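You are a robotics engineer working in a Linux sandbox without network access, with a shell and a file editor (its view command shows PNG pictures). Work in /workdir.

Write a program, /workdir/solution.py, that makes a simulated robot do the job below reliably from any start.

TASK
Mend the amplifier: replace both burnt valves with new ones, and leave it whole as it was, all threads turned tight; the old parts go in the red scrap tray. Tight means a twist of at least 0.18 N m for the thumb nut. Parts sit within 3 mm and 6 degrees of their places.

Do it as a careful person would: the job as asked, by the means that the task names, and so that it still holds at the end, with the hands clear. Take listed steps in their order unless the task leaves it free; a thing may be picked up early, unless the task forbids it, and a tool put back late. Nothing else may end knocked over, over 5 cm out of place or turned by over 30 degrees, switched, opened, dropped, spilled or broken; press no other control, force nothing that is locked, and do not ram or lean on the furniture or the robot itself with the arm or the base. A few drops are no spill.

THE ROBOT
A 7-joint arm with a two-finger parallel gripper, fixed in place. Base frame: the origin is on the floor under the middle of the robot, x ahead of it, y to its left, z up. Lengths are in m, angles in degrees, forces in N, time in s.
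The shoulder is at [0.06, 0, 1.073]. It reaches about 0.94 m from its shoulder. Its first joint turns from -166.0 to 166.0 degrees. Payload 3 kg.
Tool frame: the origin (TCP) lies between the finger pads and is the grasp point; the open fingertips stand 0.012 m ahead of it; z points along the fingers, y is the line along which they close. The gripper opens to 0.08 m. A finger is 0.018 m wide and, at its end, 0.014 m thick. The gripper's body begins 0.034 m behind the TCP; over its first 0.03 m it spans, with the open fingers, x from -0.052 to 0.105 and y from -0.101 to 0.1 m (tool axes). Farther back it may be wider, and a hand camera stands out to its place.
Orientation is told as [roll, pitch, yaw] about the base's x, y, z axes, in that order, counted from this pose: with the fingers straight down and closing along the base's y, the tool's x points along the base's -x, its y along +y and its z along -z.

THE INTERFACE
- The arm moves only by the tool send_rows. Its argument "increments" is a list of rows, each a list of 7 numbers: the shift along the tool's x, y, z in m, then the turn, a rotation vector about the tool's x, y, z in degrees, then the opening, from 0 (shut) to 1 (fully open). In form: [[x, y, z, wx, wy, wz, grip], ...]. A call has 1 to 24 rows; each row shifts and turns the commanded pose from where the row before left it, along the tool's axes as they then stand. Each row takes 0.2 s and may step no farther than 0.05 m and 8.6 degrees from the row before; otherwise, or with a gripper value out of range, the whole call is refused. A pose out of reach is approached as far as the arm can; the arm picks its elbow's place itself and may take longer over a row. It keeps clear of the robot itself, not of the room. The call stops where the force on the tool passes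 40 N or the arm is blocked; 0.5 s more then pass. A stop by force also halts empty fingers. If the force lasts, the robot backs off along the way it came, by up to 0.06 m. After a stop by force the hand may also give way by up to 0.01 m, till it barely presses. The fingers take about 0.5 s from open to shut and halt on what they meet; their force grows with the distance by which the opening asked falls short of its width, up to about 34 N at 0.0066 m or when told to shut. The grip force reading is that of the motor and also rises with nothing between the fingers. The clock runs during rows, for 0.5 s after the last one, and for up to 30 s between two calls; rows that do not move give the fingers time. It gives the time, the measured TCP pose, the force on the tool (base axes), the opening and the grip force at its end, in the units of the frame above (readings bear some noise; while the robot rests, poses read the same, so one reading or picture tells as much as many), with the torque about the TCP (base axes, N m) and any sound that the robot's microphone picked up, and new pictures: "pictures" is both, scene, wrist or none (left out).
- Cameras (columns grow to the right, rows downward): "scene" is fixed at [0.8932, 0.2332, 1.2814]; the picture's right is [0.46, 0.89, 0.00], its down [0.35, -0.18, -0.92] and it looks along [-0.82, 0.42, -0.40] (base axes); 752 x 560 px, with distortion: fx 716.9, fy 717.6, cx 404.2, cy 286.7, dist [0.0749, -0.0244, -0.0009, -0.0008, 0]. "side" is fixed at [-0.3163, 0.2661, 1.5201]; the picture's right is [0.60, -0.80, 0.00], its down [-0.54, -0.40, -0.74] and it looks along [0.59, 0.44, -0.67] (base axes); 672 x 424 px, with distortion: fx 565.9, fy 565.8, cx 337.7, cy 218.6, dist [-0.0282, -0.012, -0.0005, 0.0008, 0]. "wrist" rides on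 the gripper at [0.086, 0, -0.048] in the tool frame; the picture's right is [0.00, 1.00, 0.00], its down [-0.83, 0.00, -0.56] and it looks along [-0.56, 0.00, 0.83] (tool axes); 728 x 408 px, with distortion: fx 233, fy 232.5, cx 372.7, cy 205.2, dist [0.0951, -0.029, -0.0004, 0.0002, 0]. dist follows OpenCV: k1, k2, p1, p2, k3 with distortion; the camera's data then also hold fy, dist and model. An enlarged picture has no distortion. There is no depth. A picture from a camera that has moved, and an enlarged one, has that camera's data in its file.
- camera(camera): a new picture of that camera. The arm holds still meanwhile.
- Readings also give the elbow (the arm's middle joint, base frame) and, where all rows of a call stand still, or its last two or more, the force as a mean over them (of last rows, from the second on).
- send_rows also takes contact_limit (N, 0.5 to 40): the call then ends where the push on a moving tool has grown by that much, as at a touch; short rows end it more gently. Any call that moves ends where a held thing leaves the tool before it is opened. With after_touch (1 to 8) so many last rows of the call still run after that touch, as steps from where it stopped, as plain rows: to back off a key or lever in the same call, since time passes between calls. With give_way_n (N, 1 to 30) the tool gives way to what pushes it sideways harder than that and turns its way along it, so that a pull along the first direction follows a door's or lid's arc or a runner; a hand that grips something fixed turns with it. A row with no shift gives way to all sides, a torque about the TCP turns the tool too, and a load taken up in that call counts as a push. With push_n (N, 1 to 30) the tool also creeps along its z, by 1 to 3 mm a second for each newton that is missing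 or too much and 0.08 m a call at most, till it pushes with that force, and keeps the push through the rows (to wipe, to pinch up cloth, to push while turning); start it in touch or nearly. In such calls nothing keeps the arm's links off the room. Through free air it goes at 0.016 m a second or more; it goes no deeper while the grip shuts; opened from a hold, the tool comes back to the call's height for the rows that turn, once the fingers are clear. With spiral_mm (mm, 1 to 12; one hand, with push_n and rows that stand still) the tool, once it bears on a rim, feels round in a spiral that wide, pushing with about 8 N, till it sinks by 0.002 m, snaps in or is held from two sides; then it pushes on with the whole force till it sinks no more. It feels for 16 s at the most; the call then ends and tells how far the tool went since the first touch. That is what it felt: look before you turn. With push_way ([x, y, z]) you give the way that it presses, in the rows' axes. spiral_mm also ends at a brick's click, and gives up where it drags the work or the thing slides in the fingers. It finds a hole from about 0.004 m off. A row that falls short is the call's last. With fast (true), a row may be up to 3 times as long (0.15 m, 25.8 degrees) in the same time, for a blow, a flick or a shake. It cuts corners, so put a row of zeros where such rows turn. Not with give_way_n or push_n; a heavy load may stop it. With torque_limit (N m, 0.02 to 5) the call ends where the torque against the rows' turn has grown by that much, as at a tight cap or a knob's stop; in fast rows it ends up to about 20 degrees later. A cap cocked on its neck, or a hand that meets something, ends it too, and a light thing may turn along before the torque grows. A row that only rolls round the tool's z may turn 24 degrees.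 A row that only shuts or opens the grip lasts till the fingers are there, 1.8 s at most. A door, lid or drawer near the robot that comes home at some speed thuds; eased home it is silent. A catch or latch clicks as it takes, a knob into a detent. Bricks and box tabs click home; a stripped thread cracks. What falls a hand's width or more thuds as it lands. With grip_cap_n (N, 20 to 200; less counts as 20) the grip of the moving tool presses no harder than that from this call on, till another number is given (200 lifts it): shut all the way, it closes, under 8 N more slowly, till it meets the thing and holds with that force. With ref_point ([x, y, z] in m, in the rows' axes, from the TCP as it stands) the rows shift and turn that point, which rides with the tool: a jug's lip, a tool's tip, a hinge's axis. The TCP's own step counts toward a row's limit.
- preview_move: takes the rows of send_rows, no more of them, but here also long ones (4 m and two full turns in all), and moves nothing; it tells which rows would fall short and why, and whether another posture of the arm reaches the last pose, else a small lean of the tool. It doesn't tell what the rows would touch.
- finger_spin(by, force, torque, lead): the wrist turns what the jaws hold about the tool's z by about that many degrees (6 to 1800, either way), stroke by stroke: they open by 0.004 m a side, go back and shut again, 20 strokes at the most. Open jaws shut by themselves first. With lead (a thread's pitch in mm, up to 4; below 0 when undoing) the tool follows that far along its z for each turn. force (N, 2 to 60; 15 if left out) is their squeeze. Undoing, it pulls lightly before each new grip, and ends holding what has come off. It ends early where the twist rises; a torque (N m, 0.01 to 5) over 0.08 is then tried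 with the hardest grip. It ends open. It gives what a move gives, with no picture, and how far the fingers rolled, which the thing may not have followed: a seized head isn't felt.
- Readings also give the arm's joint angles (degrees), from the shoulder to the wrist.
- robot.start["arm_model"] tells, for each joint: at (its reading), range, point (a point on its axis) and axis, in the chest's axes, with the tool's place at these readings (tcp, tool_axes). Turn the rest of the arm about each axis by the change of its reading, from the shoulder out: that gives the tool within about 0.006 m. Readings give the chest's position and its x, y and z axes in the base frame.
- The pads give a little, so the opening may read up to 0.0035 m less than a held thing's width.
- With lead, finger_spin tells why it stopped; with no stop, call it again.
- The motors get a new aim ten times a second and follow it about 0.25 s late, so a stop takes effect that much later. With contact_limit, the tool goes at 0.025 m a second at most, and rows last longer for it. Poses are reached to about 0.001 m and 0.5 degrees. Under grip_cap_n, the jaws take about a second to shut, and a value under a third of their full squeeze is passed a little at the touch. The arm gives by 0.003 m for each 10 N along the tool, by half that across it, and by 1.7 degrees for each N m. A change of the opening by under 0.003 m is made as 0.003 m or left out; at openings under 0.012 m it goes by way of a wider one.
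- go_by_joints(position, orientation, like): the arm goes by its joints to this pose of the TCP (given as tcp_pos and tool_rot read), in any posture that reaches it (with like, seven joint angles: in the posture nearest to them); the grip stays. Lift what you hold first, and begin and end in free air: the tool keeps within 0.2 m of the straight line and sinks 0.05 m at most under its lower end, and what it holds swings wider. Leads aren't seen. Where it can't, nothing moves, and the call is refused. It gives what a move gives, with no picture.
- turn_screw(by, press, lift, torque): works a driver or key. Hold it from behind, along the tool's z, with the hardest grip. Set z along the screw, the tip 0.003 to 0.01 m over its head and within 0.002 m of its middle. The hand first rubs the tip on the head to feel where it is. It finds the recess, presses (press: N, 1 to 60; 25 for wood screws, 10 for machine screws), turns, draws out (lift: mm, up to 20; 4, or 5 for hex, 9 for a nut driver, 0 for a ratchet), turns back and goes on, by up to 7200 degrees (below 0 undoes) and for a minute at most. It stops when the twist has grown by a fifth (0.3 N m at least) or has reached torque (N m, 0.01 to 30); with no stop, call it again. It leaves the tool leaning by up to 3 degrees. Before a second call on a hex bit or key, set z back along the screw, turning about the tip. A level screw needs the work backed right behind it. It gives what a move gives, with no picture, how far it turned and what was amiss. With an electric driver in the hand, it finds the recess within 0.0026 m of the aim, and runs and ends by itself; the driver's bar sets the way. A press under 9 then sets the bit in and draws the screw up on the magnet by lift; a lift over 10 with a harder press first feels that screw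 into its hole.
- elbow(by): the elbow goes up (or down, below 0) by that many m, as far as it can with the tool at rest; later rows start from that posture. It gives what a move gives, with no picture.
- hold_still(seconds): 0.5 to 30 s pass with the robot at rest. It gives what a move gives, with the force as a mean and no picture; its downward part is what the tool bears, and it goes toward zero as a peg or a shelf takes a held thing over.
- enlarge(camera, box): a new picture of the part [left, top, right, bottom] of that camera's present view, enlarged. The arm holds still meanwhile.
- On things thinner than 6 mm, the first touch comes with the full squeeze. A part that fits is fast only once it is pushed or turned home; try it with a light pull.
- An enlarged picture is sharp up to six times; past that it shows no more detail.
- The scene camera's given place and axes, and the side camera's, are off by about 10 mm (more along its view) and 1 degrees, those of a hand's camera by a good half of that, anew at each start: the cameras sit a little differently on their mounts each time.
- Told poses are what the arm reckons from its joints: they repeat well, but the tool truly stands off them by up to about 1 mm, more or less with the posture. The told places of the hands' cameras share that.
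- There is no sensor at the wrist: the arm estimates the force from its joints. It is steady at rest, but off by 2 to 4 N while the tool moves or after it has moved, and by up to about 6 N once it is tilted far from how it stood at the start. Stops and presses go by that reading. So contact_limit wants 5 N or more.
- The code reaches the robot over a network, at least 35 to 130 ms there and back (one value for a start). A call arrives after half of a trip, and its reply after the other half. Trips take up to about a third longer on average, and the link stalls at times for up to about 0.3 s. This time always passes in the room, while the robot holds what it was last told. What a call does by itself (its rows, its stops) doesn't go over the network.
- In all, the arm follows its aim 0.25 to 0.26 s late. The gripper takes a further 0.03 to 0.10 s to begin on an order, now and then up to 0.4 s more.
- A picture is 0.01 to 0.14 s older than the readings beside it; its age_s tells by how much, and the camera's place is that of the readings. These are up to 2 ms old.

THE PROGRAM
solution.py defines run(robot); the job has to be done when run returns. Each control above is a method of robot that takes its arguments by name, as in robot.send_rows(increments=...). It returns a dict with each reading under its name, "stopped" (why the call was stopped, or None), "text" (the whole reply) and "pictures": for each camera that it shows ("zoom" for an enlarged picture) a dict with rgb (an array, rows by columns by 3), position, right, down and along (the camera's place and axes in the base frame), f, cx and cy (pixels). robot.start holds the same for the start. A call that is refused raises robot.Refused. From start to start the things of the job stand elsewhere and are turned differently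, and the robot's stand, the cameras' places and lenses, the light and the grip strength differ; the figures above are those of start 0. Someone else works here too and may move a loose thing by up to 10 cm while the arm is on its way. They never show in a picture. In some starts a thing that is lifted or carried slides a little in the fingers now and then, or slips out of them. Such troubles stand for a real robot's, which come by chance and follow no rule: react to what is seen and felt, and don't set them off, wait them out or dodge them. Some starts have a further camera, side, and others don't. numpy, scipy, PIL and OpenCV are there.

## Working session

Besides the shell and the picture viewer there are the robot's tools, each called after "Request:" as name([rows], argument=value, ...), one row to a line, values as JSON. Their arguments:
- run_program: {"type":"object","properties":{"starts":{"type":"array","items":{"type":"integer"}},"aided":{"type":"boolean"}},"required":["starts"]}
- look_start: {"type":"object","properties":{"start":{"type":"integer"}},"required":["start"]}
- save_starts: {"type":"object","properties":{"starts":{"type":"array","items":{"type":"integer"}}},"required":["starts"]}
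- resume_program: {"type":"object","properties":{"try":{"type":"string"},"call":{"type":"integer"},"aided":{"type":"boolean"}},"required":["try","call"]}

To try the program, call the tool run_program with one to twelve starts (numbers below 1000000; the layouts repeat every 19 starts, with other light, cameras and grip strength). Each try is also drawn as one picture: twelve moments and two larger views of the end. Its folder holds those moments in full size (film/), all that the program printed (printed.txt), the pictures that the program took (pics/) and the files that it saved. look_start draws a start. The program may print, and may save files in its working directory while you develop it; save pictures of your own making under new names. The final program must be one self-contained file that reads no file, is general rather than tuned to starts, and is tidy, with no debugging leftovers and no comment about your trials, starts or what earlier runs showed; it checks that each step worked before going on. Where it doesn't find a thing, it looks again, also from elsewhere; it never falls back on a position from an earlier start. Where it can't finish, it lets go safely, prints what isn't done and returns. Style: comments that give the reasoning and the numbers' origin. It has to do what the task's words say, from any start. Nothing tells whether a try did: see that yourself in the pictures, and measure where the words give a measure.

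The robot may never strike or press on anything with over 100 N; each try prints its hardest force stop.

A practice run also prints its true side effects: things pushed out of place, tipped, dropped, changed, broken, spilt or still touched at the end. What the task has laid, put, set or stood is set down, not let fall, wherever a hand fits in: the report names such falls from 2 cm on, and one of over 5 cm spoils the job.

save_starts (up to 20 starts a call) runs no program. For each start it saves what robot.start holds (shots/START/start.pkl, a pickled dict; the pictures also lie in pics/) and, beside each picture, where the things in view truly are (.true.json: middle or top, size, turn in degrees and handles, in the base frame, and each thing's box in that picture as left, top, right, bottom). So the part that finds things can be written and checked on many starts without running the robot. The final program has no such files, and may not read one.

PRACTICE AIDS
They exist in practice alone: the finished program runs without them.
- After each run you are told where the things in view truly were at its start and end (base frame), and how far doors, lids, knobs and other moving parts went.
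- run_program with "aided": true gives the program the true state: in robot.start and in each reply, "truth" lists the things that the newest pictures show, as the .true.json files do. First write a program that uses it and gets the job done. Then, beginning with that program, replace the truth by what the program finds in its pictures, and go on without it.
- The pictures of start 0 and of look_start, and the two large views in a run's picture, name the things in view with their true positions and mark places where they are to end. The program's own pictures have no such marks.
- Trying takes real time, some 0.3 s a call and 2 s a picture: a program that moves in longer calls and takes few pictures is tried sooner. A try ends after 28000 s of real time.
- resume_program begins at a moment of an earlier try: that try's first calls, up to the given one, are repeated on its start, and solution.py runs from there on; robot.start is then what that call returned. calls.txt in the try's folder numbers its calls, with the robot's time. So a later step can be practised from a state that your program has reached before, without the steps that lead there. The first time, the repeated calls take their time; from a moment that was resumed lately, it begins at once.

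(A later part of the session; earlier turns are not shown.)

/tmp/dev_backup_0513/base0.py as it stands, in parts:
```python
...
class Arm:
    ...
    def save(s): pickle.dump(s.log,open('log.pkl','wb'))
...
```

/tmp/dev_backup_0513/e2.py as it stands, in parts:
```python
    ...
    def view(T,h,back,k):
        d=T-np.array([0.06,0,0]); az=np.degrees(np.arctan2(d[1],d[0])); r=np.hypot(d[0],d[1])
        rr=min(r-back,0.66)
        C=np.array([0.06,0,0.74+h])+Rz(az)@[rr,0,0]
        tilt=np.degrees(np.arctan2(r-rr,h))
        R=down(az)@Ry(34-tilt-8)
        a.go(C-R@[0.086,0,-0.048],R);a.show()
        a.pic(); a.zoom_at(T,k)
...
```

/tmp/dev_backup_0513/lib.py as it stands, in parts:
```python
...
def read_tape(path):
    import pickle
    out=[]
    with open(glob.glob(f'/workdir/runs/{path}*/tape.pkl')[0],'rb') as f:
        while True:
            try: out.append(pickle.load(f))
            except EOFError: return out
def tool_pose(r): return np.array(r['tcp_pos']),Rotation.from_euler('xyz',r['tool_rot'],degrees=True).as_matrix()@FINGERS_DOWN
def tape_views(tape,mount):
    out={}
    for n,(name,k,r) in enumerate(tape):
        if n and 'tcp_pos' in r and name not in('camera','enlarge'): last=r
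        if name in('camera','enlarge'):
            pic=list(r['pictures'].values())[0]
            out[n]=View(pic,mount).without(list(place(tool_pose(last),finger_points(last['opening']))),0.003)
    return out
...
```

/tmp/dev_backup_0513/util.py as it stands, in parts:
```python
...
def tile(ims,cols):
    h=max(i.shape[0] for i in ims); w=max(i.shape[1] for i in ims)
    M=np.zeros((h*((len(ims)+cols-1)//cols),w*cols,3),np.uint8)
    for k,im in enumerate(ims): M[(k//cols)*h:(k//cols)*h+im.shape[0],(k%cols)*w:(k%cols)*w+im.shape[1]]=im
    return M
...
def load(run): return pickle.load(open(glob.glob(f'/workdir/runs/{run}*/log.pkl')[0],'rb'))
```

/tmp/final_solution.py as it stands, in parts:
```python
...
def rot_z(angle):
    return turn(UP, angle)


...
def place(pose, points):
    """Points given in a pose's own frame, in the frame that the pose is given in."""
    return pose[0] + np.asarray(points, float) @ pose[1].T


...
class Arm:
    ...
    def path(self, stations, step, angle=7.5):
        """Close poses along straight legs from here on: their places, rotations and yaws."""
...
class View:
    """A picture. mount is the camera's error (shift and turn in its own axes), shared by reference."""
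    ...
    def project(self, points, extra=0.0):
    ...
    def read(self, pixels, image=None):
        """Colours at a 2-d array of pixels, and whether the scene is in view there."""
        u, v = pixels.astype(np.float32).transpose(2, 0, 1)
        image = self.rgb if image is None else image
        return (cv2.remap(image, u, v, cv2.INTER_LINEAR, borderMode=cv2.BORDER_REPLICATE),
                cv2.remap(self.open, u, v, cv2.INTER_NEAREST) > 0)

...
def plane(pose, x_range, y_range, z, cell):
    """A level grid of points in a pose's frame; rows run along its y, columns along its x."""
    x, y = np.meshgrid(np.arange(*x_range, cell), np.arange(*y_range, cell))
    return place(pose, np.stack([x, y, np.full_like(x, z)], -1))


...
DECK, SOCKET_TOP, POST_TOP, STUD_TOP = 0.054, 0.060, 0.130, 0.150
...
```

View /workdir/pics/a.png

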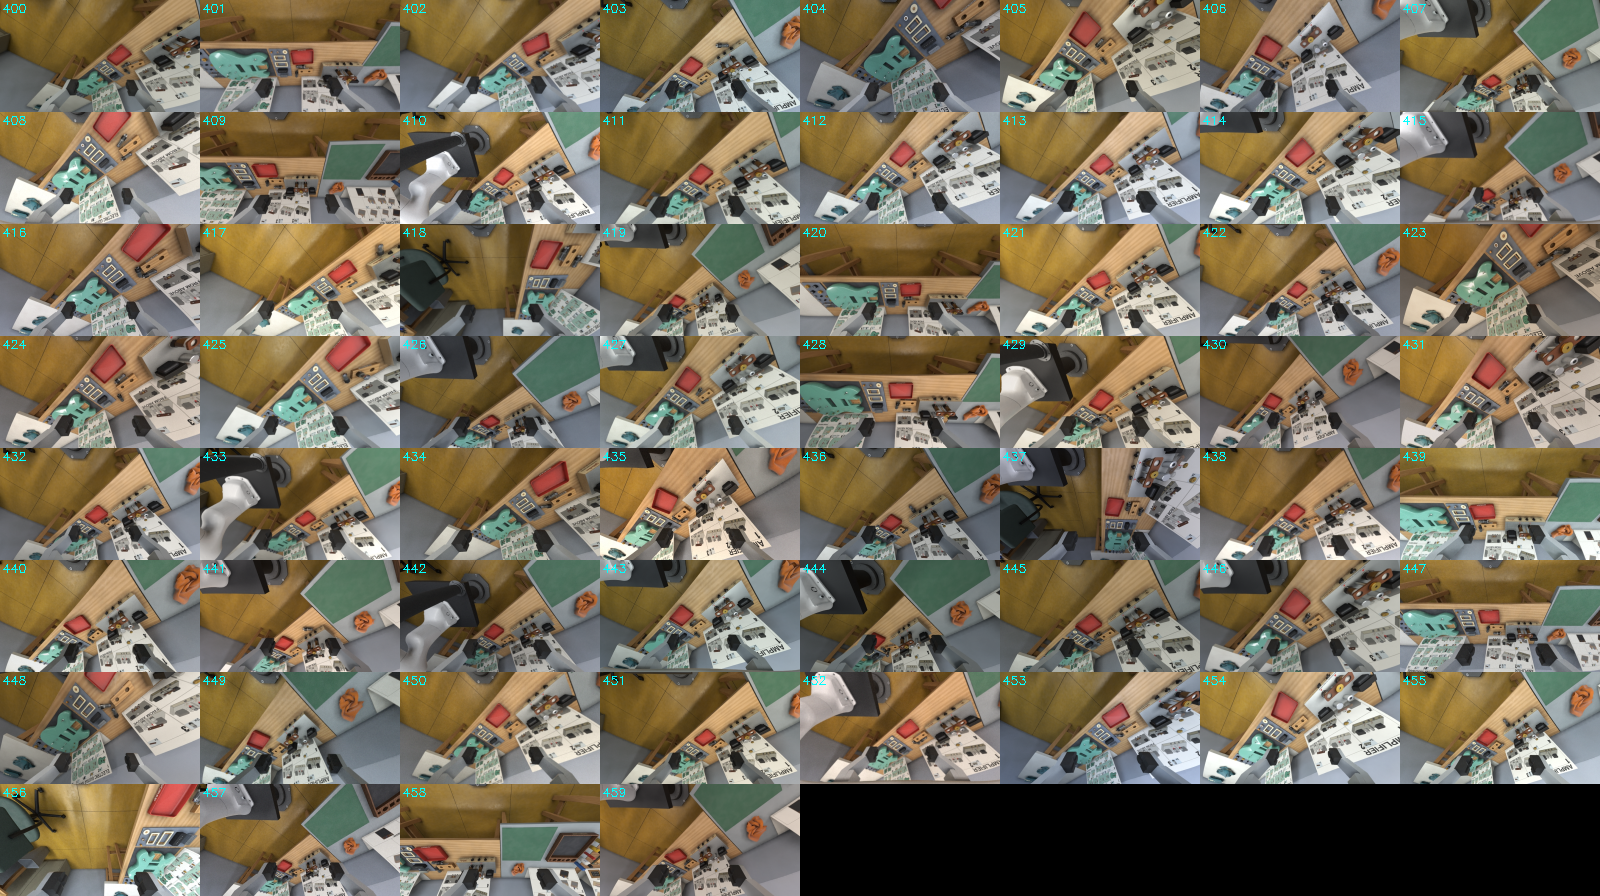

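```bash
cd /workdir/dev; W=200 ./lg 039_start304 | grep -E "PLAN|edge|MISHAP|examine (bar|nut|holder|new)" | head -30; cat > t83.py <<'E'
from lib import *
def lr(c): l=np.log(np.asarray(c,float)+8); return np.array([l[...,0]-l[...,1],l[...,1]-l[...,2]])
def finger_rgb(view,p,R,opening):
    pts=[]
    for s in (-1,1):
        for z in np.linspace(-0.03,-0.012,8):
            y0=np.interp(-z,[0.006,0.024,0.034],[0,0.007,0.012]); y1=np.interp(-z,[0.006,0.024,0.034],[0.015,0.0265,0.0265])
            for f in (0.35,0.5,0.65): pts.append([0.0105,s*(opening/2+y0+f*(y1-y0)),z])
    px=view.project(place((p,R),pts)); c,seen=view.read(px[None]); return c[0][seen[0]],px
if __name__=='__main__':
    ims=[]
    for d in sorted(glob.glob('/workdir/runs/03[5689]*')):
        run=os.path.basename(d); t=read_tape(run); s=t[0][2]
        v=View(s['pictures']['wrist']); c,px=finger_rgb(v,*tool_pose(s),s['opening'])
        f=np.median(c,0)
        V=tape_views(t,np.zeros(6)); ks=sorted(V)
        c2,_=finger_rgb(View(V[ks[0]].picture),*tool_pose(t[ks[0]-1][2]),t[ks[0]-1][2]['opening']); f2=np.median(c2,0)
        log=open(d+'/printed.txt').read()+open(glob.glob(d+'/*log*')[0]).read() if glob.glob(d+'/*log*') else ''
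        import re
        m=re.findall(r'calibrate \[([^\]]*)\] (\S+)',log)
        if m: amp=(np.array(eval(m[-1][0])),rot_z(float(m[-1][1])))
        else: amp=(np.array([0.244,0.583,0.74]),rot_z(-45))
        o=V[ks[0]]
        deck=np.median(o.read(o.project(plane(amp,(0.07,0.14),(-0.03,0.03),DECK,0.004)))[0].reshape(-1,3),0)
        wood=np.median(o.read(o.project(plane(amp,(-0.12,0.12),(-0.2,-0.1),0,0.004)))[0].reshape(-1,3),0)
        print(run[-3:],'finger',f.round(),lr(f).round(2),'ov',(lr(f2)-lr(f)).round(2),'deck-f',(lr(deck)-lr(f)).round(2),'wood',wood.round(),lr(wood).round(2),'wood-f',(lr(wood)-lr(f)).round(2),'wood-deck',(lr(wood)-lr(deck)).round(2))
        if len(ims)<2:
            im=s['pictures']['wrist']['rgb'].copy()
            for u,w in px: cv2.circle(im,(int(u),int(w)),1,(255,0,255),-1)
            ims.append(im)
    util.save('/workdir/pics/a.png',util.tile(ims,2))
E
ls ../runs/039_start304; python3 t83.py
```

```text
@27 examine holder 0.9802 [275.3302,50.9238,8.3044] 0.0007
@31 examine new 0 0.2653 [236.4885,51.0212,53.2881] 0.0007
@31 examine new 0 0.2074 [310.1307,55.991,53.2989] 0.0007
@39 examine new 0 0.745 [255.7938,1.7582,15.5423] -3.3982
@45 examine new 1 0.7039 [309.7863,115.7432,15.4282] 2.1287
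@45 PLAN nut 0.102 [0.0,0.0,14.8] [0.0,0.0,-1.0] 26.0 goal [0.0,0.0,146.0]
@70 examine nut 0.9796 [-45.4061,-114.4074,8.0101] -0.2067
@70 PLAN bar 2.7985 [0.0,0.0,13.8] [0.0,0.0,-1.0] 32.0 goal [44.8494,-144.2241,8.0]
@86 examine bar 0.9853 [45.5109,-143.4142,7.9925] -119.4476
@86 PLAN old 0 3.8855 [0.0,0.0,44.0] [0.5,0.0,-0.866] 28.6 goal [307.0069,-121.362,32.4833]
@100 PLAN old 1 4.3589 [0.0,0.0,44.0] [0.5,0.0,-0.866] 28.6 goal [229.3501,-109.1775,32.1167]
@113 PLAN new 0 8.8752 [-3.0,-8.9066,36.6625] [1.0,-0.0,-0.0] 74.1202 goal [-104.9823,-174.9315,15.6762]
@129 examine new 0 0.8196 [-104.1664,-175.293,15.5219] -0.8404
@129 PLAN new 0 3.5815 [-4.6985,0.0,50.7101] [0.9397,0.0,-0.342] 28.6 goal [309.328,50.9149,53.3061]
@148 examine holder 0.9371 [274.3666,50.5968,8.051] -0.1891
@152 examine new 0 0.6865 [307.742,50.4478,53.2476] 135.0007
@154 PLAN new 0 2.7219 [0.0,0.0,44.0] [-0.1228,-0.1228,-0.9848] 28.6 goal [38.0,0.0,89.0]
@175 PLAN holder 8.8447 [-11.0,0.0,19.0] [0.0,0.0,-1.0] 56.0 goal [-104.9995,-159.9989,8.011]
@190 examine holder 0.9345 [-104.7708,-159.1929,7.9742] -15.1839
@190 PLAN new 1 16.4716 [-6.0,8.9066,36.6625] [1.0,-0.0,0.0] 74.1202 goal [90.2498,-189.5673,15.6762]
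@196 MISHAP new 1: it slipped out of the fingers
@203 examine new 1 0.0938 [-40.9338,12.6258,88.9995] -90.0
@207 examine new 1 0.2382 [-142.1867,-147.5993,52.972] -15.1839
@211 examine new 1 0.1913 [-76.7965,-165.8147,52.9635] -15.1839
@221 examine new 1 0.2691 [22.9977,-29.1252,69.5607] 93.4425
@228 examine new 1 0.4155 [44.9162,-21.9168,69.6776] -72.3425
@240 examine new 1 0.2249 [109.9245,65.9324,69.6621] -126.1514
@247 examine new 1 0.538 [125.7452,103.0677,69.6682] 91.8489
@256 examine new 1 0.2086 [88.7425,-224.854,15.6437] -0.9076
@262 examine new 1 0.2949 [44.896,-247.0487,15.6021] -163.8548
calls.txt
film
film.png
log.txt
pics
printed.txt
solution.py
tape.pkl
200 finger [169. 168. 169.] [ 0.01 -0.01] ov [ 0.   -0.01] deck-f [ 0. -0.] wood [227. 183. 141.] [0.21 0.25] wood-f [0.2  0.26] wood-deck [0.2  0.26]
201 finger [195. 187. 186.] [0.04 0.01] ov [-0.01 -0.01] deck-f [-0.01  0.01] wood [239. 188. 139.] [0.23 0.29] wood-f [0.19 0.28] wood-deck [0.21 0.27]
202 finger [137. 139. 140.] [-0.01 -0.01] ov [-0.03  0.02] deck-f [0.01 0.01] wood [194. 158. 118.] [0.2  0.27] wood-f [0.21 0.28] wood-deck [0.2  0.27]
203 finger [133. 133. 130.] [0.   0.02] ov [ 0.01 -0.01] deck-f [ 0.01 -0.01] wood [168. 134.  97.] [0.21 0.3 ] wood-f [0.21 0.28] wood-deck [0.21 0.29]
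204 finger [79. 78. 73.] [0.01 0.06] ov [0.01 0.  ] deck-f [0.02 0.02] wood [200. 158. 109.] [0.23 0.35] wood-f [0.22 0.29] wood-deck [0.2  0.27]
205 finger [134. 136. 143.] [-0.01 -0.05] ov [-0.01 -0.01] deck-f [0.01 0.03] wood [197. 159. 120.] [0.21 0.27] wood-f [0.22 0.32] wood-deck [0.21 0.29]
206 finger [122. 117. 112.] [0.04 0.04] ov [-0.02 -0.  ] deck-f [0.01 0.02] wood [220. 171. 119.] [0.24 0.34] wood-f [0.21 0.3 ] wood-deck [0.2  0.28]
207 finger [108. 116. 123.] [-0.07 -0.06] ov [-0.01 -0.03] deck-f [0.03 0.04] wood [149. 126.  95.] [0.16 0.26] wood-f [0.23 0.32] wood-deck [0.2  0.28]
208 finger [116. 111. 108.] [0.04 0.03] ov [-0.03 -0.05] deck-f [-0.    0.01] wood [209. 162. 114.] [0.25 0.33] wood-f [0.21 0.3 ] wood-deck [0.21 0.29]
209 finger [150. 156. 160.] [-0.03 -0.02] ov [0.   0.02] deck-f [0.01 0.01] wood [205. 171. 131.] [0.17 0.25] wood-f [0.21 0.28] wood-deck [0.2  0.26]
210 finger [139. 138. 132.] [0.   0.04] ov [0.01 0.01] deck-f [0.02 0.03] wood [221. 177. 123.] [0.21 0.35] wood-f [0.21 0.3 ] wood-deck [0.19 0.27]
211 finger [169. 171. 171.] [-0.01  0.  ] ov [-0. -0.] deck-f [0.   0.02] wood [177. 144. 103.] [0.2  0.31] wood-f [0.21 0.31] wood-deck [0.21 0.29]
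212 finger [105. 108. 102.] [-0.03  0.05] ov [0.02 0.04] deck-f [0.02 0.  ] wood [189. 154. 107.] [0.19 0.35] wood-f [0.22 0.29] wood-deck [0.2  0.29]
213 finger [114. 118. 112.] [-0.04  0.05] ov [ 0.04 -0.02] deck-f [ 0.01 -0.02] wood [218. 180. 131.] [0.18 0.3 ] wood-f [0.22 0.25] wood-deck [0.21 0.27]
214 finger [169. 178. 183.] [-0.05 -0.03] ov [-0.03 -0.03] deck-f [-0.    0.02] wood [210. 180. 135.] [0.15 0.27] wood-f [0.2 0.3] wood-deck [0.2  0.28]
215 finger [155. 153. 144.] [0.01 0.06] ov [-0.01 -0.01] deck-f [-0.01 -0.01] wood [173. 138.  96.] [0.21 0.35] wood-f [0.2  0.29] wood-deck [0.21 0.3 ]
216 finger [47. 47. 48.] [-0.01 -0.01] ov [-0.06 -0.03] deck-f [-0.01  0.  ] wood [200. 167. 128.] [0.17 0.26] wood-f [0.19 0.26] wood-deck [0.2  0.26]
217 finger [131. 123. 119.] [0.06 0.03] ov [-0.02 -0.02] deck-f [0.01 0.  ] wood [203. 152. 108.] [0.28 0.33] wood-f [0.22 0.29] wood-deck [0.2  0.29]
218 finger [ 97. 106. 115.] [-0.08 -0.08] ov [0.   0.02] deck-f [0.02 0.04] wood [174. 148. 114.] [0.15 0.25] wood-f [0.23 0.33] wood-deck [0.21 0.29]
220 finger [112. 109. 107.] [0.03 0.02] ov [0.04 0.06] deck-f [-0.01  0.01] wood [192. 152. 107.] [0.22 0.33] wood-f [0.2  0.31] wood-deck [0.21 0.3 ]
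300 finger [146. 145. 145.] [ 0.01 -0.  ] ov [-0.03 -0.  ] deck-f [-0.02  0.01] wood [203. 165. 121.] [0.2  0.29] wood-f [0.19 0.29] wood-deck [0.21 0.28]
301 finger [121. 125. 127.] [-0.03 -0.02] ov [-0.01  0.01] deck-f [0.01 0.03] wood [194. 160. 121.] [0.18 0.27] wood-f [0.21 0.29] wood-deck [0.2  0.26]
302 finger [111. 116. 118.] [-0.04 -0.02] ov [-0.01 -0.01] deck-f [-0.01  0.  ] wood [168. 144. 109.] [0.15 0.26] wood-f [0.19 0.28] wood-deck [0.2  0.28]
303 finger [108. 120. 133.] [-0.1 -0.1] ov [0.01 0.01] deck-f [0.03 0.05] wood [163. 139. 106.] [0.15 0.25] wood-f [0.25 0.35] wood-deck [0.22 0.3 ]
304 finger [130. 124. 116.] [0.04 0.06] ov [-0.03 -0.02] deck-f [-0.06 -0.02] wood [196. 160. 114.] [0.2  0.32] wood-f [0.15 0.26] wood-deck [0.21 0.29]
305 finger [104. 114. 117.] [-0.08 -0.03] ov [ 0.01 -0.02] deck-f [0.04 0.05] wood [224. 191. 140.] [0.16 0.29] wood-f [0.24 0.32] wood-deck [0.2  0.27]
306 finger [194. 194. 201.] [-0.   -0.03] ov [ 0. -0.] deck-f [0.   0.01] wood [232. 187. 143.] [0.21 0.26] wood-f [0.21 0.29] wood-deck [0.21 0.28]
307 finger [109. 113. 114.] [-0.03 -0.01] ov [-0.02 -0.02] deck-f [0.   0.02] wood [175. 146. 107.] [0.18 0.29] wood-f [0.2 0.3] wood-deck [0.2  0.28]
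308 finger [ 96. 112. 120.] [-0.15 -0.06] ov [-0.01  0.01] deck-f [-0.01  0.01] wood [153. 144. 113.] [0.06 0.23] wood-f [0.2  0.29] wood-deck [0.21 0.28]
309 finger [150. 150. 151.] [ 0. -0.] ov [ 0.   -0.01] deck-f [0. 0.] wood [181. 145. 108.] [0.21 0.28] wood-f [0.21 0.28] wood-deck [0.2  0.28]
310 finger [142. 122. 108.] [0.14 0.11] ov [ 0.   -0.01] deck-f [0.02 0.03] wood [239. 163. 105.] [0.37 0.42] wood-f [0.22 0.3 ] wood-deck [0.2  0.27]
311 finger [104. 118. 135.] [-0.12 -0.12] ov [-0.02 -0.02] deck-f [0.02 0.03] wood [151. 136. 111.] [0.1  0.19] wood-f [0.22 0.31] wood-deck [0.2  0.28]
```

View /workdir/pics/a.png

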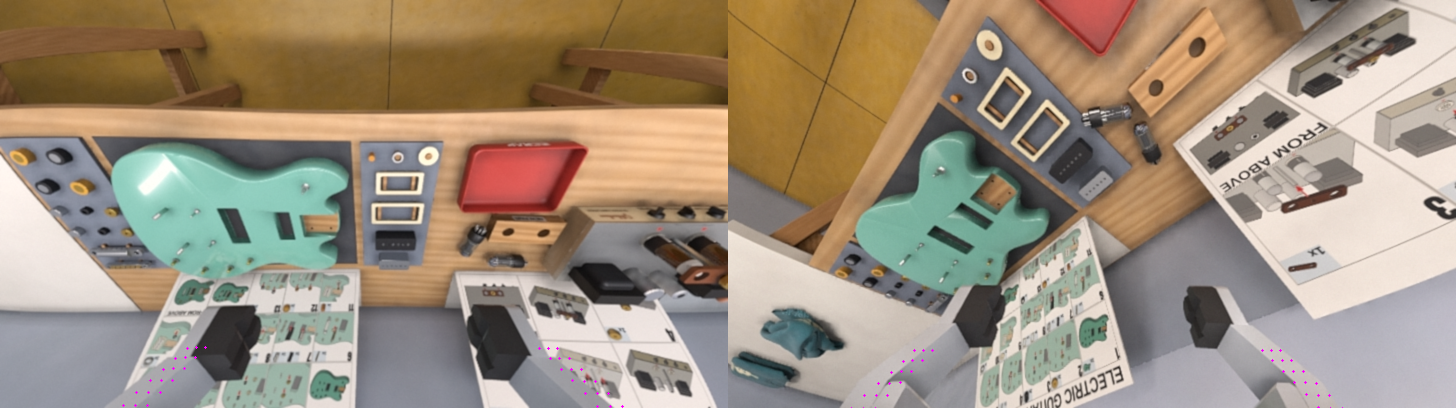

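```bash
cd /workdir/dev; mkdir -p v5; cp p*.py v5/; cat ed.py; cat p25_hand.py | sed -n 20,45p; cat mock.py; cat t72.py
```

```text
import re,sys
def sub(fn,old,new,count=1):
    s=open(fn).read()
    assert s.count(old)>=1,(fn,'missing',old[:70])
    assert count!=1 or s.count(old)==1,(fn,'many',old[:70])
    open(fn,'w').write(s.replace(old,new))
def between(fn,a,b,new):
    s=open(fn).read(); i=s.index(a); j=s.index(b,i+1) if b else len(s)
    assert s.count(a)==1,(fn,'many',a)
    open(fn,'w').write(s[:i]+new+s[j:])


FINGER = np.vstack([
    skin([(FINGERTIP, -0.009, 0.009, 0, 0.0145), (-0.006, -0.009, 0.009, 0, 0.015)], 0.005),
    skin([(-0.006, -0.009, 0.009, 0, 0.015), (-0.024, -0.0105, 0.0105, 0.007, 0.0265),
          (-0.034, -0.0105, 0.0105, 0.012, 0.0265)], 0.011)])
HAND_BODY = np.vstack([
    skin([(-0.034, -0.019, 0.019, -0.101, 0.101), (-0.045, -0.023, 0.023, -0.104, 0.104)], 0.012),
    skin([(-0.045, -0.023, 0.023, -0.104, 0.104), (-0.125, -0.030, 0.030, -0.104, 0.104)], 0.027),
    skin([(-0.045, -0.053, -0.029, -0.018, 0.018), (-0.086, -0.053, -0.029, -0.018, 0.018)], 0.012),
    skin([(-0.047, 0.084, 0.097, -0.016, 0.016), (-0.072, 0.072, 0.114, -0.016, 0.016),     # camera
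          (-0.088, 0.045, 0.100, -0.016, 0.016), (-0.102, 0.02, 0.05, -0.008, 0.008)], 0.012),
    *[ring(0.048, z, count=16) for z in (-0.100, -0.125, -0.150, -0.175)],                  # flange
    *[ring(0.056, z, count=16) for z in (-0.190, -0.215, -0.240, -0.265, -0.290)],          # the last motor
    *[ring(0.028, z, 0.0, y, 8) for z in (-0.120, -0.150) for y in (-0.072, 0.072)]])       # its lugs
LINK_RADIUS = 0.062


def finger_points(opening):
    one = FINGER + [0, opening / 2, 0]
    return np.stack([one, one * [1, -1, 1]])

from lib import *
import traceback as _tb
LOG=[]
def say(*a):
    LOG.append(' '.join(str(np.round(x,2).tolist() if isinstance(x,(np.ndarray,np.floating,float)) else x) for x in a))
import lib; lib.say=say
class Bot:
    class Refused(Exception): pass
    def __init__(self,i):
        self.start=pickle.load(open(f'/workdir/shots/{i}/start.pkl','rb')); self.r=dict(self.start); self.n=0; self.short=0; self.rows=0
    def reply(self,p,R,opening,stopped=None,torque=0):
        self.n+=1
        return dict(tcp_pos=p,tool_rot=Rotation.from_matrix(R@FINGERS_DOWN).as_euler('xyz',degrees=True),**{'joint angles':self.q},wrist_force=[0,0,0],torque=[0,0,torque],opening=opening,stopped=stopped,text='snap')
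    def send_rows(self,increments,**k):
        j=self.job; p,R=j.p,j.R; q=j.q[None]; over=0; fast=0
        for r in increments:
            assert np.linalg.norm(r[:3])<=0.05 and np.linalg.norm(r[3:6])<=8.6 and 0<=r[6]<=1,r
            p=p+R@r[:3]; R=R@from_rotvec(r[3:6]); self.rows+=1; q0=q
            for _ in range(3):
                q=j.kin.toward(q,p,R)[0]
            fast=max(fast,np.abs(q-q0).max())
            for _ in range(30):
                c=np.clip(q,j.kin.low,j.kin.high)
                if np.abs(c-q).max()<0.3: break
                q=j.kin.toward(c,p,R,2*(c-q))[0]; over=max(over,np.abs(c-q).max())
            else: LOG.append('STUCK')
        if over>1: LOG.append('OVER%d'%over)
        if fast>20: LOG.append('FAST%d'%fast)
        self.q=q[0]
        o=increments[-1][6]*0.08
        if o<0.002 and j.grasp and not j.feeling: o=j.grasp.width-0.001
        return self.reply(p,R,o,torque=0.5)
    def hold_still(self,seconds): j=self.job; return self.reply(j.p,j.R,j.opening)
    def elbow(self,by):
        j=self.job; q=j.q[None]; t=j.kin.solve(j.p,j.R,j.here()[6])[0]
        for _ in range(40):
            n=j.kin.toward(q,j.p,j.R,np.clip(t-q,-8,8)*[0,0,1,0,0,0,0])[0]
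            if np.any(n!=np.clip(n,j.kin.low,j.kin.high)): break
            q=n
        self.q=q[0]; return self.hold_still(1)
    def finger_spin(self,by,force,torque,lead):
        j=self.job; return {**self.reply(j.p+(0.012 if by<0 else 0)*UP,j.R,0.025,'come off' if by<0 else 'twist'),'fingers rolled':900}
    def go_by_joints(self,position,orientation,like):
        LOG.append('BYJOINTS'); j=self.job; p=np.array(position); R=Rotation.from_euler('xyz',orientation,degrees=True).as_matrix()@FINGERS_DOWN
        self.q=np.array(like); return self.reply(p,R,j.opening)
class Mock(Job):
    feeling=False
    def picture(self,*a): return None
    def confirm(self,name): return True
    def find_amp_again(self): self.close_views("amp",self.scene.poses["amp"])
    def sunk(self,*a): return False
    def lower(self,p,R,beyond=0):
        self.move(p,R); return 0.014 if self.feeling else 0.0
    def feel_top(self,*a):
        self.feeling=True; r=super().feel_top(*a); self.feeling=False; return r
    def measure(self,name,views,pose,rough=True):
        if is_valve(name) and not standing(pose): pose=resting('new',np.append(middle(name,pose)[:2],place(pose,VALVE_SKIN)[:,2].min()),rot_z(heading(pose[1][:,2]))@rot_y(92))
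        if name=='nut' and not self.on_deck(pose[0]):
            t=angle_between(pose[1][:,2],UP); pose=resting('nut',np.append(pose[0][:2],self.scene.bench),rot_z(heading(pose[1][:,2]))@rot_y(0 if t<45 else 90 if t<135 else 180))
        return pose,1.0
    def check_tray(self,names):
        self.look(self.scene.poses['tray'][0],0.125,0.24,self.front(),88)
        for n in names: self.scene.poses[n]=self.measure(n,None,self.scene.poses[n])[0]
    def locate_mark(self,name):
        p,R=self.scene.poses[name]; a=self.rng.uniform(0,360); self.look(p,0.035,0.15,a,48); self.scene.poses[name]=p,rot_z(a); return True
    def survey(self):
        self.rng=np.random.default_rng(self.i); P=self.P; amp=P['amp']; self.set_amp(amp); self.scene.poses.update(P)
        self.scene.clutter=[box(amp,[0.44,-0.25,0],[1.0,0.14,0.04]),box(amp,[-1,-0.22,0],[-0.19,0.4,0.04])]; self.scene.edge=-0.22
        az=self.kin.azimuth(amp[0]); self.travel(self.kin.shoulder*[1,1,0]+0.45*direction(az)+1.15*UP,down(az))
    def route(self,goal,worst=8.0):
        w=super().route(goal,worst)
        if w:
            p,R,t=self.path(w,0.012,6); miss=self.kin.follow(self.q,p,R)[1].sum()
            if miss>1: LOG.append('MISS%d'%miss)
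        return w
    def grip(self,plan):
        R=chain(plan.start,plan.grasp.pose)[1]
        g=local(self.scene.frame,middle(plan.name,plan.goal))
        bend=[wrist_bend(self.kin.solve(*chain(x,plan.grasp.pose))[0][0])[0] for x in (plan.start,plan.goal)]
        LOG.append('>%s c%.0f L%d%s%s'%(plan.name.replace(' ',''),plan.cost,angle_between(R[:,2],-UP),' end' if plan.grasp.width>0.07 else ' z%d'%(1000*plan.grasp.pose[0][2]) if is_valve(plan.name) and standing(plan.start) else '',' !' if self.caution<1 else '')+(' (%d,%d)'%tuple(1000*g[:2]) if plan.name=='holder' or plan.name in NEW and not standing(plan.goal) else '')+(' B%d/%d'%tuple(bend) if min(bend)<12 else ''))
        super().grip(plan)
def mock(i,change=None):
    del LOG[:]; b=Bot(i); j=Mock(b); b.job=j; j.i=i; j.P=pickle.load(open('/workdir/dev/layouts.pkl','rb'))[i]
    if change: change(j)
    t=time.time()
    try: j.mend(); res='OK'
    except Exception as e: res='FAIL '+(str(e) if isinstance(e,GiveUp) else ' / '.join(l.strip() for l in _tb.format_exc().split('\n')[-6:] if '^' not in l))
    print(i,res,'%ds %dcalls'%(time.time()-t,b.n),' '.join(l for l in LOG if l[0]=='>' or l.split()[0][:4] in('MISH','MISS','BYJO','SHOR','STUC','OVER','FAST')),flush=True)
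    return j
if __name__=='__main__':
    for i in map(int,sys.argv[1:]): mock(i)
"""replay a run offline and compare the arguments of each call"""
from lib import *
import io,contextlib
say=lambda *a:None
for run_ in sys.argv[1:]:
    tape=read_tape(run_)
    class R:
        start=tape[0][2]; n=0
        class Refused(Exception): pass
        def __getattr__(s,name):
            def call(**k):
                R.n+=1
                if R.n>=len(tape): raise SystemExit
                n0,k0,r=tape[R.n]
                same=n0==name and k.keys()==k0.keys() and all(k[x]==k0[x] if isinstance(k[x],str) else np.shape(k[x])==np.shape(k0[x]) and np.allclose(k[x],k0[x],atol=1e-4) for x in k)
                if not same: print(run_,'differs at',R.n,'of',len(tape),name,n0,str(k)[:90],str(k0)[:90]); raise SystemExit
                return r
            return call
    with contextlib.suppress(SystemExit): run(R()); print(run_,'same to the end',R.n)
```

```bash
cd /workdir/dev; cat > t84.py <<'E'
from lib import *
def lr(c): l=np.log(np.asarray(c,float)+1); return np.stack([l[...,0]-l[...,1],l[...,1]-l[...,2]],-1)
def pts(opening):
    return np.array([[x,s*(opening/2+y),z] for s in(-1,1) for x in(-0.004,0,0.004) for y,z in np.linspace((0.008,-0.016),(0.016,-0.034),10)])
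ims=[]
for i in range(400,460):
    s=pickle.load(open(f'/workdir/shots/{i}/start.pkl','rb')); v=View(s['pictures']['wrist'])
    px=v.project(place(tool_pose(s),pts(s['opening']))); c,seen=v.read(px[None]); c=c[0][seen[0]]; r=lr(c)
    print(i,len(c),np.median(c,0),np.median(r,0).round(2),(np.percentile(r,75,axis=0)-np.percentile(r,25,axis=0)).round(2),end=' | ' if i%2==0 else '\n')
    im=s['pictures']['wrist']['rgb'].copy()
    for u,w in px: cv2.circle(im,(int(u),int(w)),1,(255,0,255),-1)
    if i<424: ims.append(cv2.resize(im[260:,90:640],None,fx=0.6,fy=0.6,interpolation=cv2.INTER_AREA))
util.save('/workdir/pics/a.png',util.tile(ims,4))
E
python3 t84.py
```

```text
400 22 [ 97.92578 100.36719  98.99121] [-0.03  0.03] [0.03 0.03] | 401 20 [123.62109 136.90527 132.24121] [-0.04  0.02] [0.09 0.05]
402 22 [124.132324 136.2793   150.59082 ] [-0.06 -0.07] [0.02 0.06] | 403 22 [106.02539 118.21875 128.98828] [-0.11 -0.08] [0.02 0.03]
404 21 [107.38086 112.39453 122.96289] [-0.05 -0.09] [0.01 0.02] | 405 20 [98.12451  99.76514  95.100586] [-0.03  0.03] [0.03 0.04]
406 20 [100.48828 102.68848 112.14844] [-0.05 -0.08] [0.02 0.07] | 407 20 [102.03516 104.72266  98.87891] [-0.03  0.07] [0.06 0.05]
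408 21 [145.45996 147.45703 145.22656] [0.01 0.02] [0.01 0.02] | 409 21 [127.63672 129.51172 133.5586 ] [-0.01 -0.02] [0.02 0.05]
410 21 [163.9375  164.9375  160.96875] [-0.01  0.01] [0.03 0.07] | 411 20 [100.68945 108.95801 112.65625] [-0.07 -0.02] [0.05 0.06]
412 20 [125.16797 132.52832 137.83984] [-0.05 -0.07] [0.02 0.04] | 413 20 [174.38867 185.4375  207.51465] [-0.06 -0.11] [0.   0.04]
414 22 [151.48438 156.92188 157.84766] [-0.04 -0.01] [0.04 0.05] | 415 20 [119.37207 116.37598 114.56152] [0.04 0.03] [0.03 0.03]
416 22 [113.115234 111.4043   115.55859 ] [-0.01 -0.02] [0.04 0.06] | 417 20 [175.95898 181.8418  176.4541 ] [-0.02  0.03] [0.04 0.07]
418 20 [102.51172  109.046875 115.546875] [-0.06 -0.05] [0.02 0.01] | 419 20 [122.918945 127.856445 127.16846 ] [-0.04  0.01] [0.03 0.03]
420 22 [103.265625 105.90918  104.115234] [-0.02 -0.01] [0.03 0.08] | 421 22 [137.56201 140.80469 140.91748] [-0.02  0.01] [0.02 0.02]
422 20 [129.9707  135.3794  146.75781] [-0.02 -0.02] [0.04 0.08] | 423 20 [153.35645 141.62305 128.12305] [0.06 0.09] [0.04 0.07]
424 21 [164.13281 162.57617 166.60254] [ 0.02 -0.01] [0.04 0.08] | 425 19 [143.71875 145.34375 140.84375] [-0.04 -0.05] [0.04 0.08]
426 20 [108.27539 117.64551 123.42432] [-0.07 -0.05] [0.26 0.1 ] | 427 20 [153.875   162.07227 160.83984] [-0.06 -0.01] [0.02 0.03]
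428 20 [ 97.68359  101.458496  99.11328 ] [-0.02  0.  ] [0.01 0.04] | 429 20 [129.7124  129.93701 126.46338] [0.01 0.04] [0.05 0.06]
430 20 [103.21875 101.52539 103.71875] [ 0.02 -0.02] [0.03 0.05] | 431 21 [117.421875 109.80859  104.05469 ] [0.05 0.04] [0.03 0.04]
432 20 [125.853516 127.34863  127.04004 ] [-0.01  0.01] [0.02 0.04] | 433 20 [153.08984 153.92188 155.66406] [-0.02 -0.  ] [0.01 0.05]
434 20 [119.75342  124.305176 125.52539 ] [-0.03 -0.01] [0.05 0.08] | 435 20 [131.51855 126.58301 124.04346] [0.03 0.04] [0.02 0.09]
436 22 [ 98.33301 102.9043  107.75195] [-0.04 -0.  ] [0.06 0.08] | 437 21 [ 96.5625  102.5625  115.76465] [-0.06 -0.12] [0.01 0.02]
438 20 [133.84131 136.14111 141.22754] [-0.02 -0.03] [0.01 0.01] | 439 20 [117.453125 124.71484  131.3086  ] [-0.08 -0.06] [0.01 0.03]
440 20 [109.60156  113.390625 117.      ] [-0.04 -0.03] [0.01 0.01] | 441 20 [124.97119  131.73535  126.851074] [-0.03  0.04] [0.23 0.1 ]
442 22 [117.27051  121.782715 128.08252 ] [-0.03 -0.04] [0.04 0.08] | 443 20 [ 97.96875 103.08594  95.78613] [-0.07  0.03] [0.04 0.07]
444 16 [ 98.572266 110.78906  109.91016 ] [-0.08  0.01] [0.29 0.15] | 445 20 [92.66504  99.194336 98.81445 ] [-0.06 -0.01] [0.05 0.05]
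446 20 [95.375    99.23096  98.961426] [-0.04  0.  ] [0.02 0.04] | 447 20 [112.05371  117.788086 127.046875] [-0.05 -0.08] [0.02 0.02]
448 21 [103.265625 105.125    109.34375 ] [-0.03 -0.03] [0.01 0.01] | 449 22 [ 91.760254 105.97461  108.27588 ] [-0.08 -0.03] [0.02 0.07]
450 21 [134.48438 133.33594 131.3584 ] [-0.    0.05] [0.02 0.1 ] | 451 20 [112.00781 112.37305 108.20215] [-0.01  0.04] [0.04 0.05]
452 20 [120.76709 111.75    106.76367] [0.08 0.08] [0.02 0.04] | 453 20 [136.38916 148.95312 170.70312] [-0.09 -0.13] [0.01 0.03]
454 20 [124.768555 130.33691  133.26562 ] [-0.05 -0.03] [0.01 0.05] | 455 21 [149.52734 160.      164.55273] [-0.06 -0.02] [0.01 0.03]
456 20 [56.558594 58.291504 61.313965] [-0.04 -0.04] [0.03 0.03] | 457 20 [120.67969 124.70801 132.79004] [-0.03 -0.06] [0.01 0.03]
458 20 [124.600586 123.796875 128.125   ] [-0.03 -0.04] [0.01 0.03] | 459 20 [131.64648  125.80371  126.478516] [0.03 0.01] [0.03 0.06]
```

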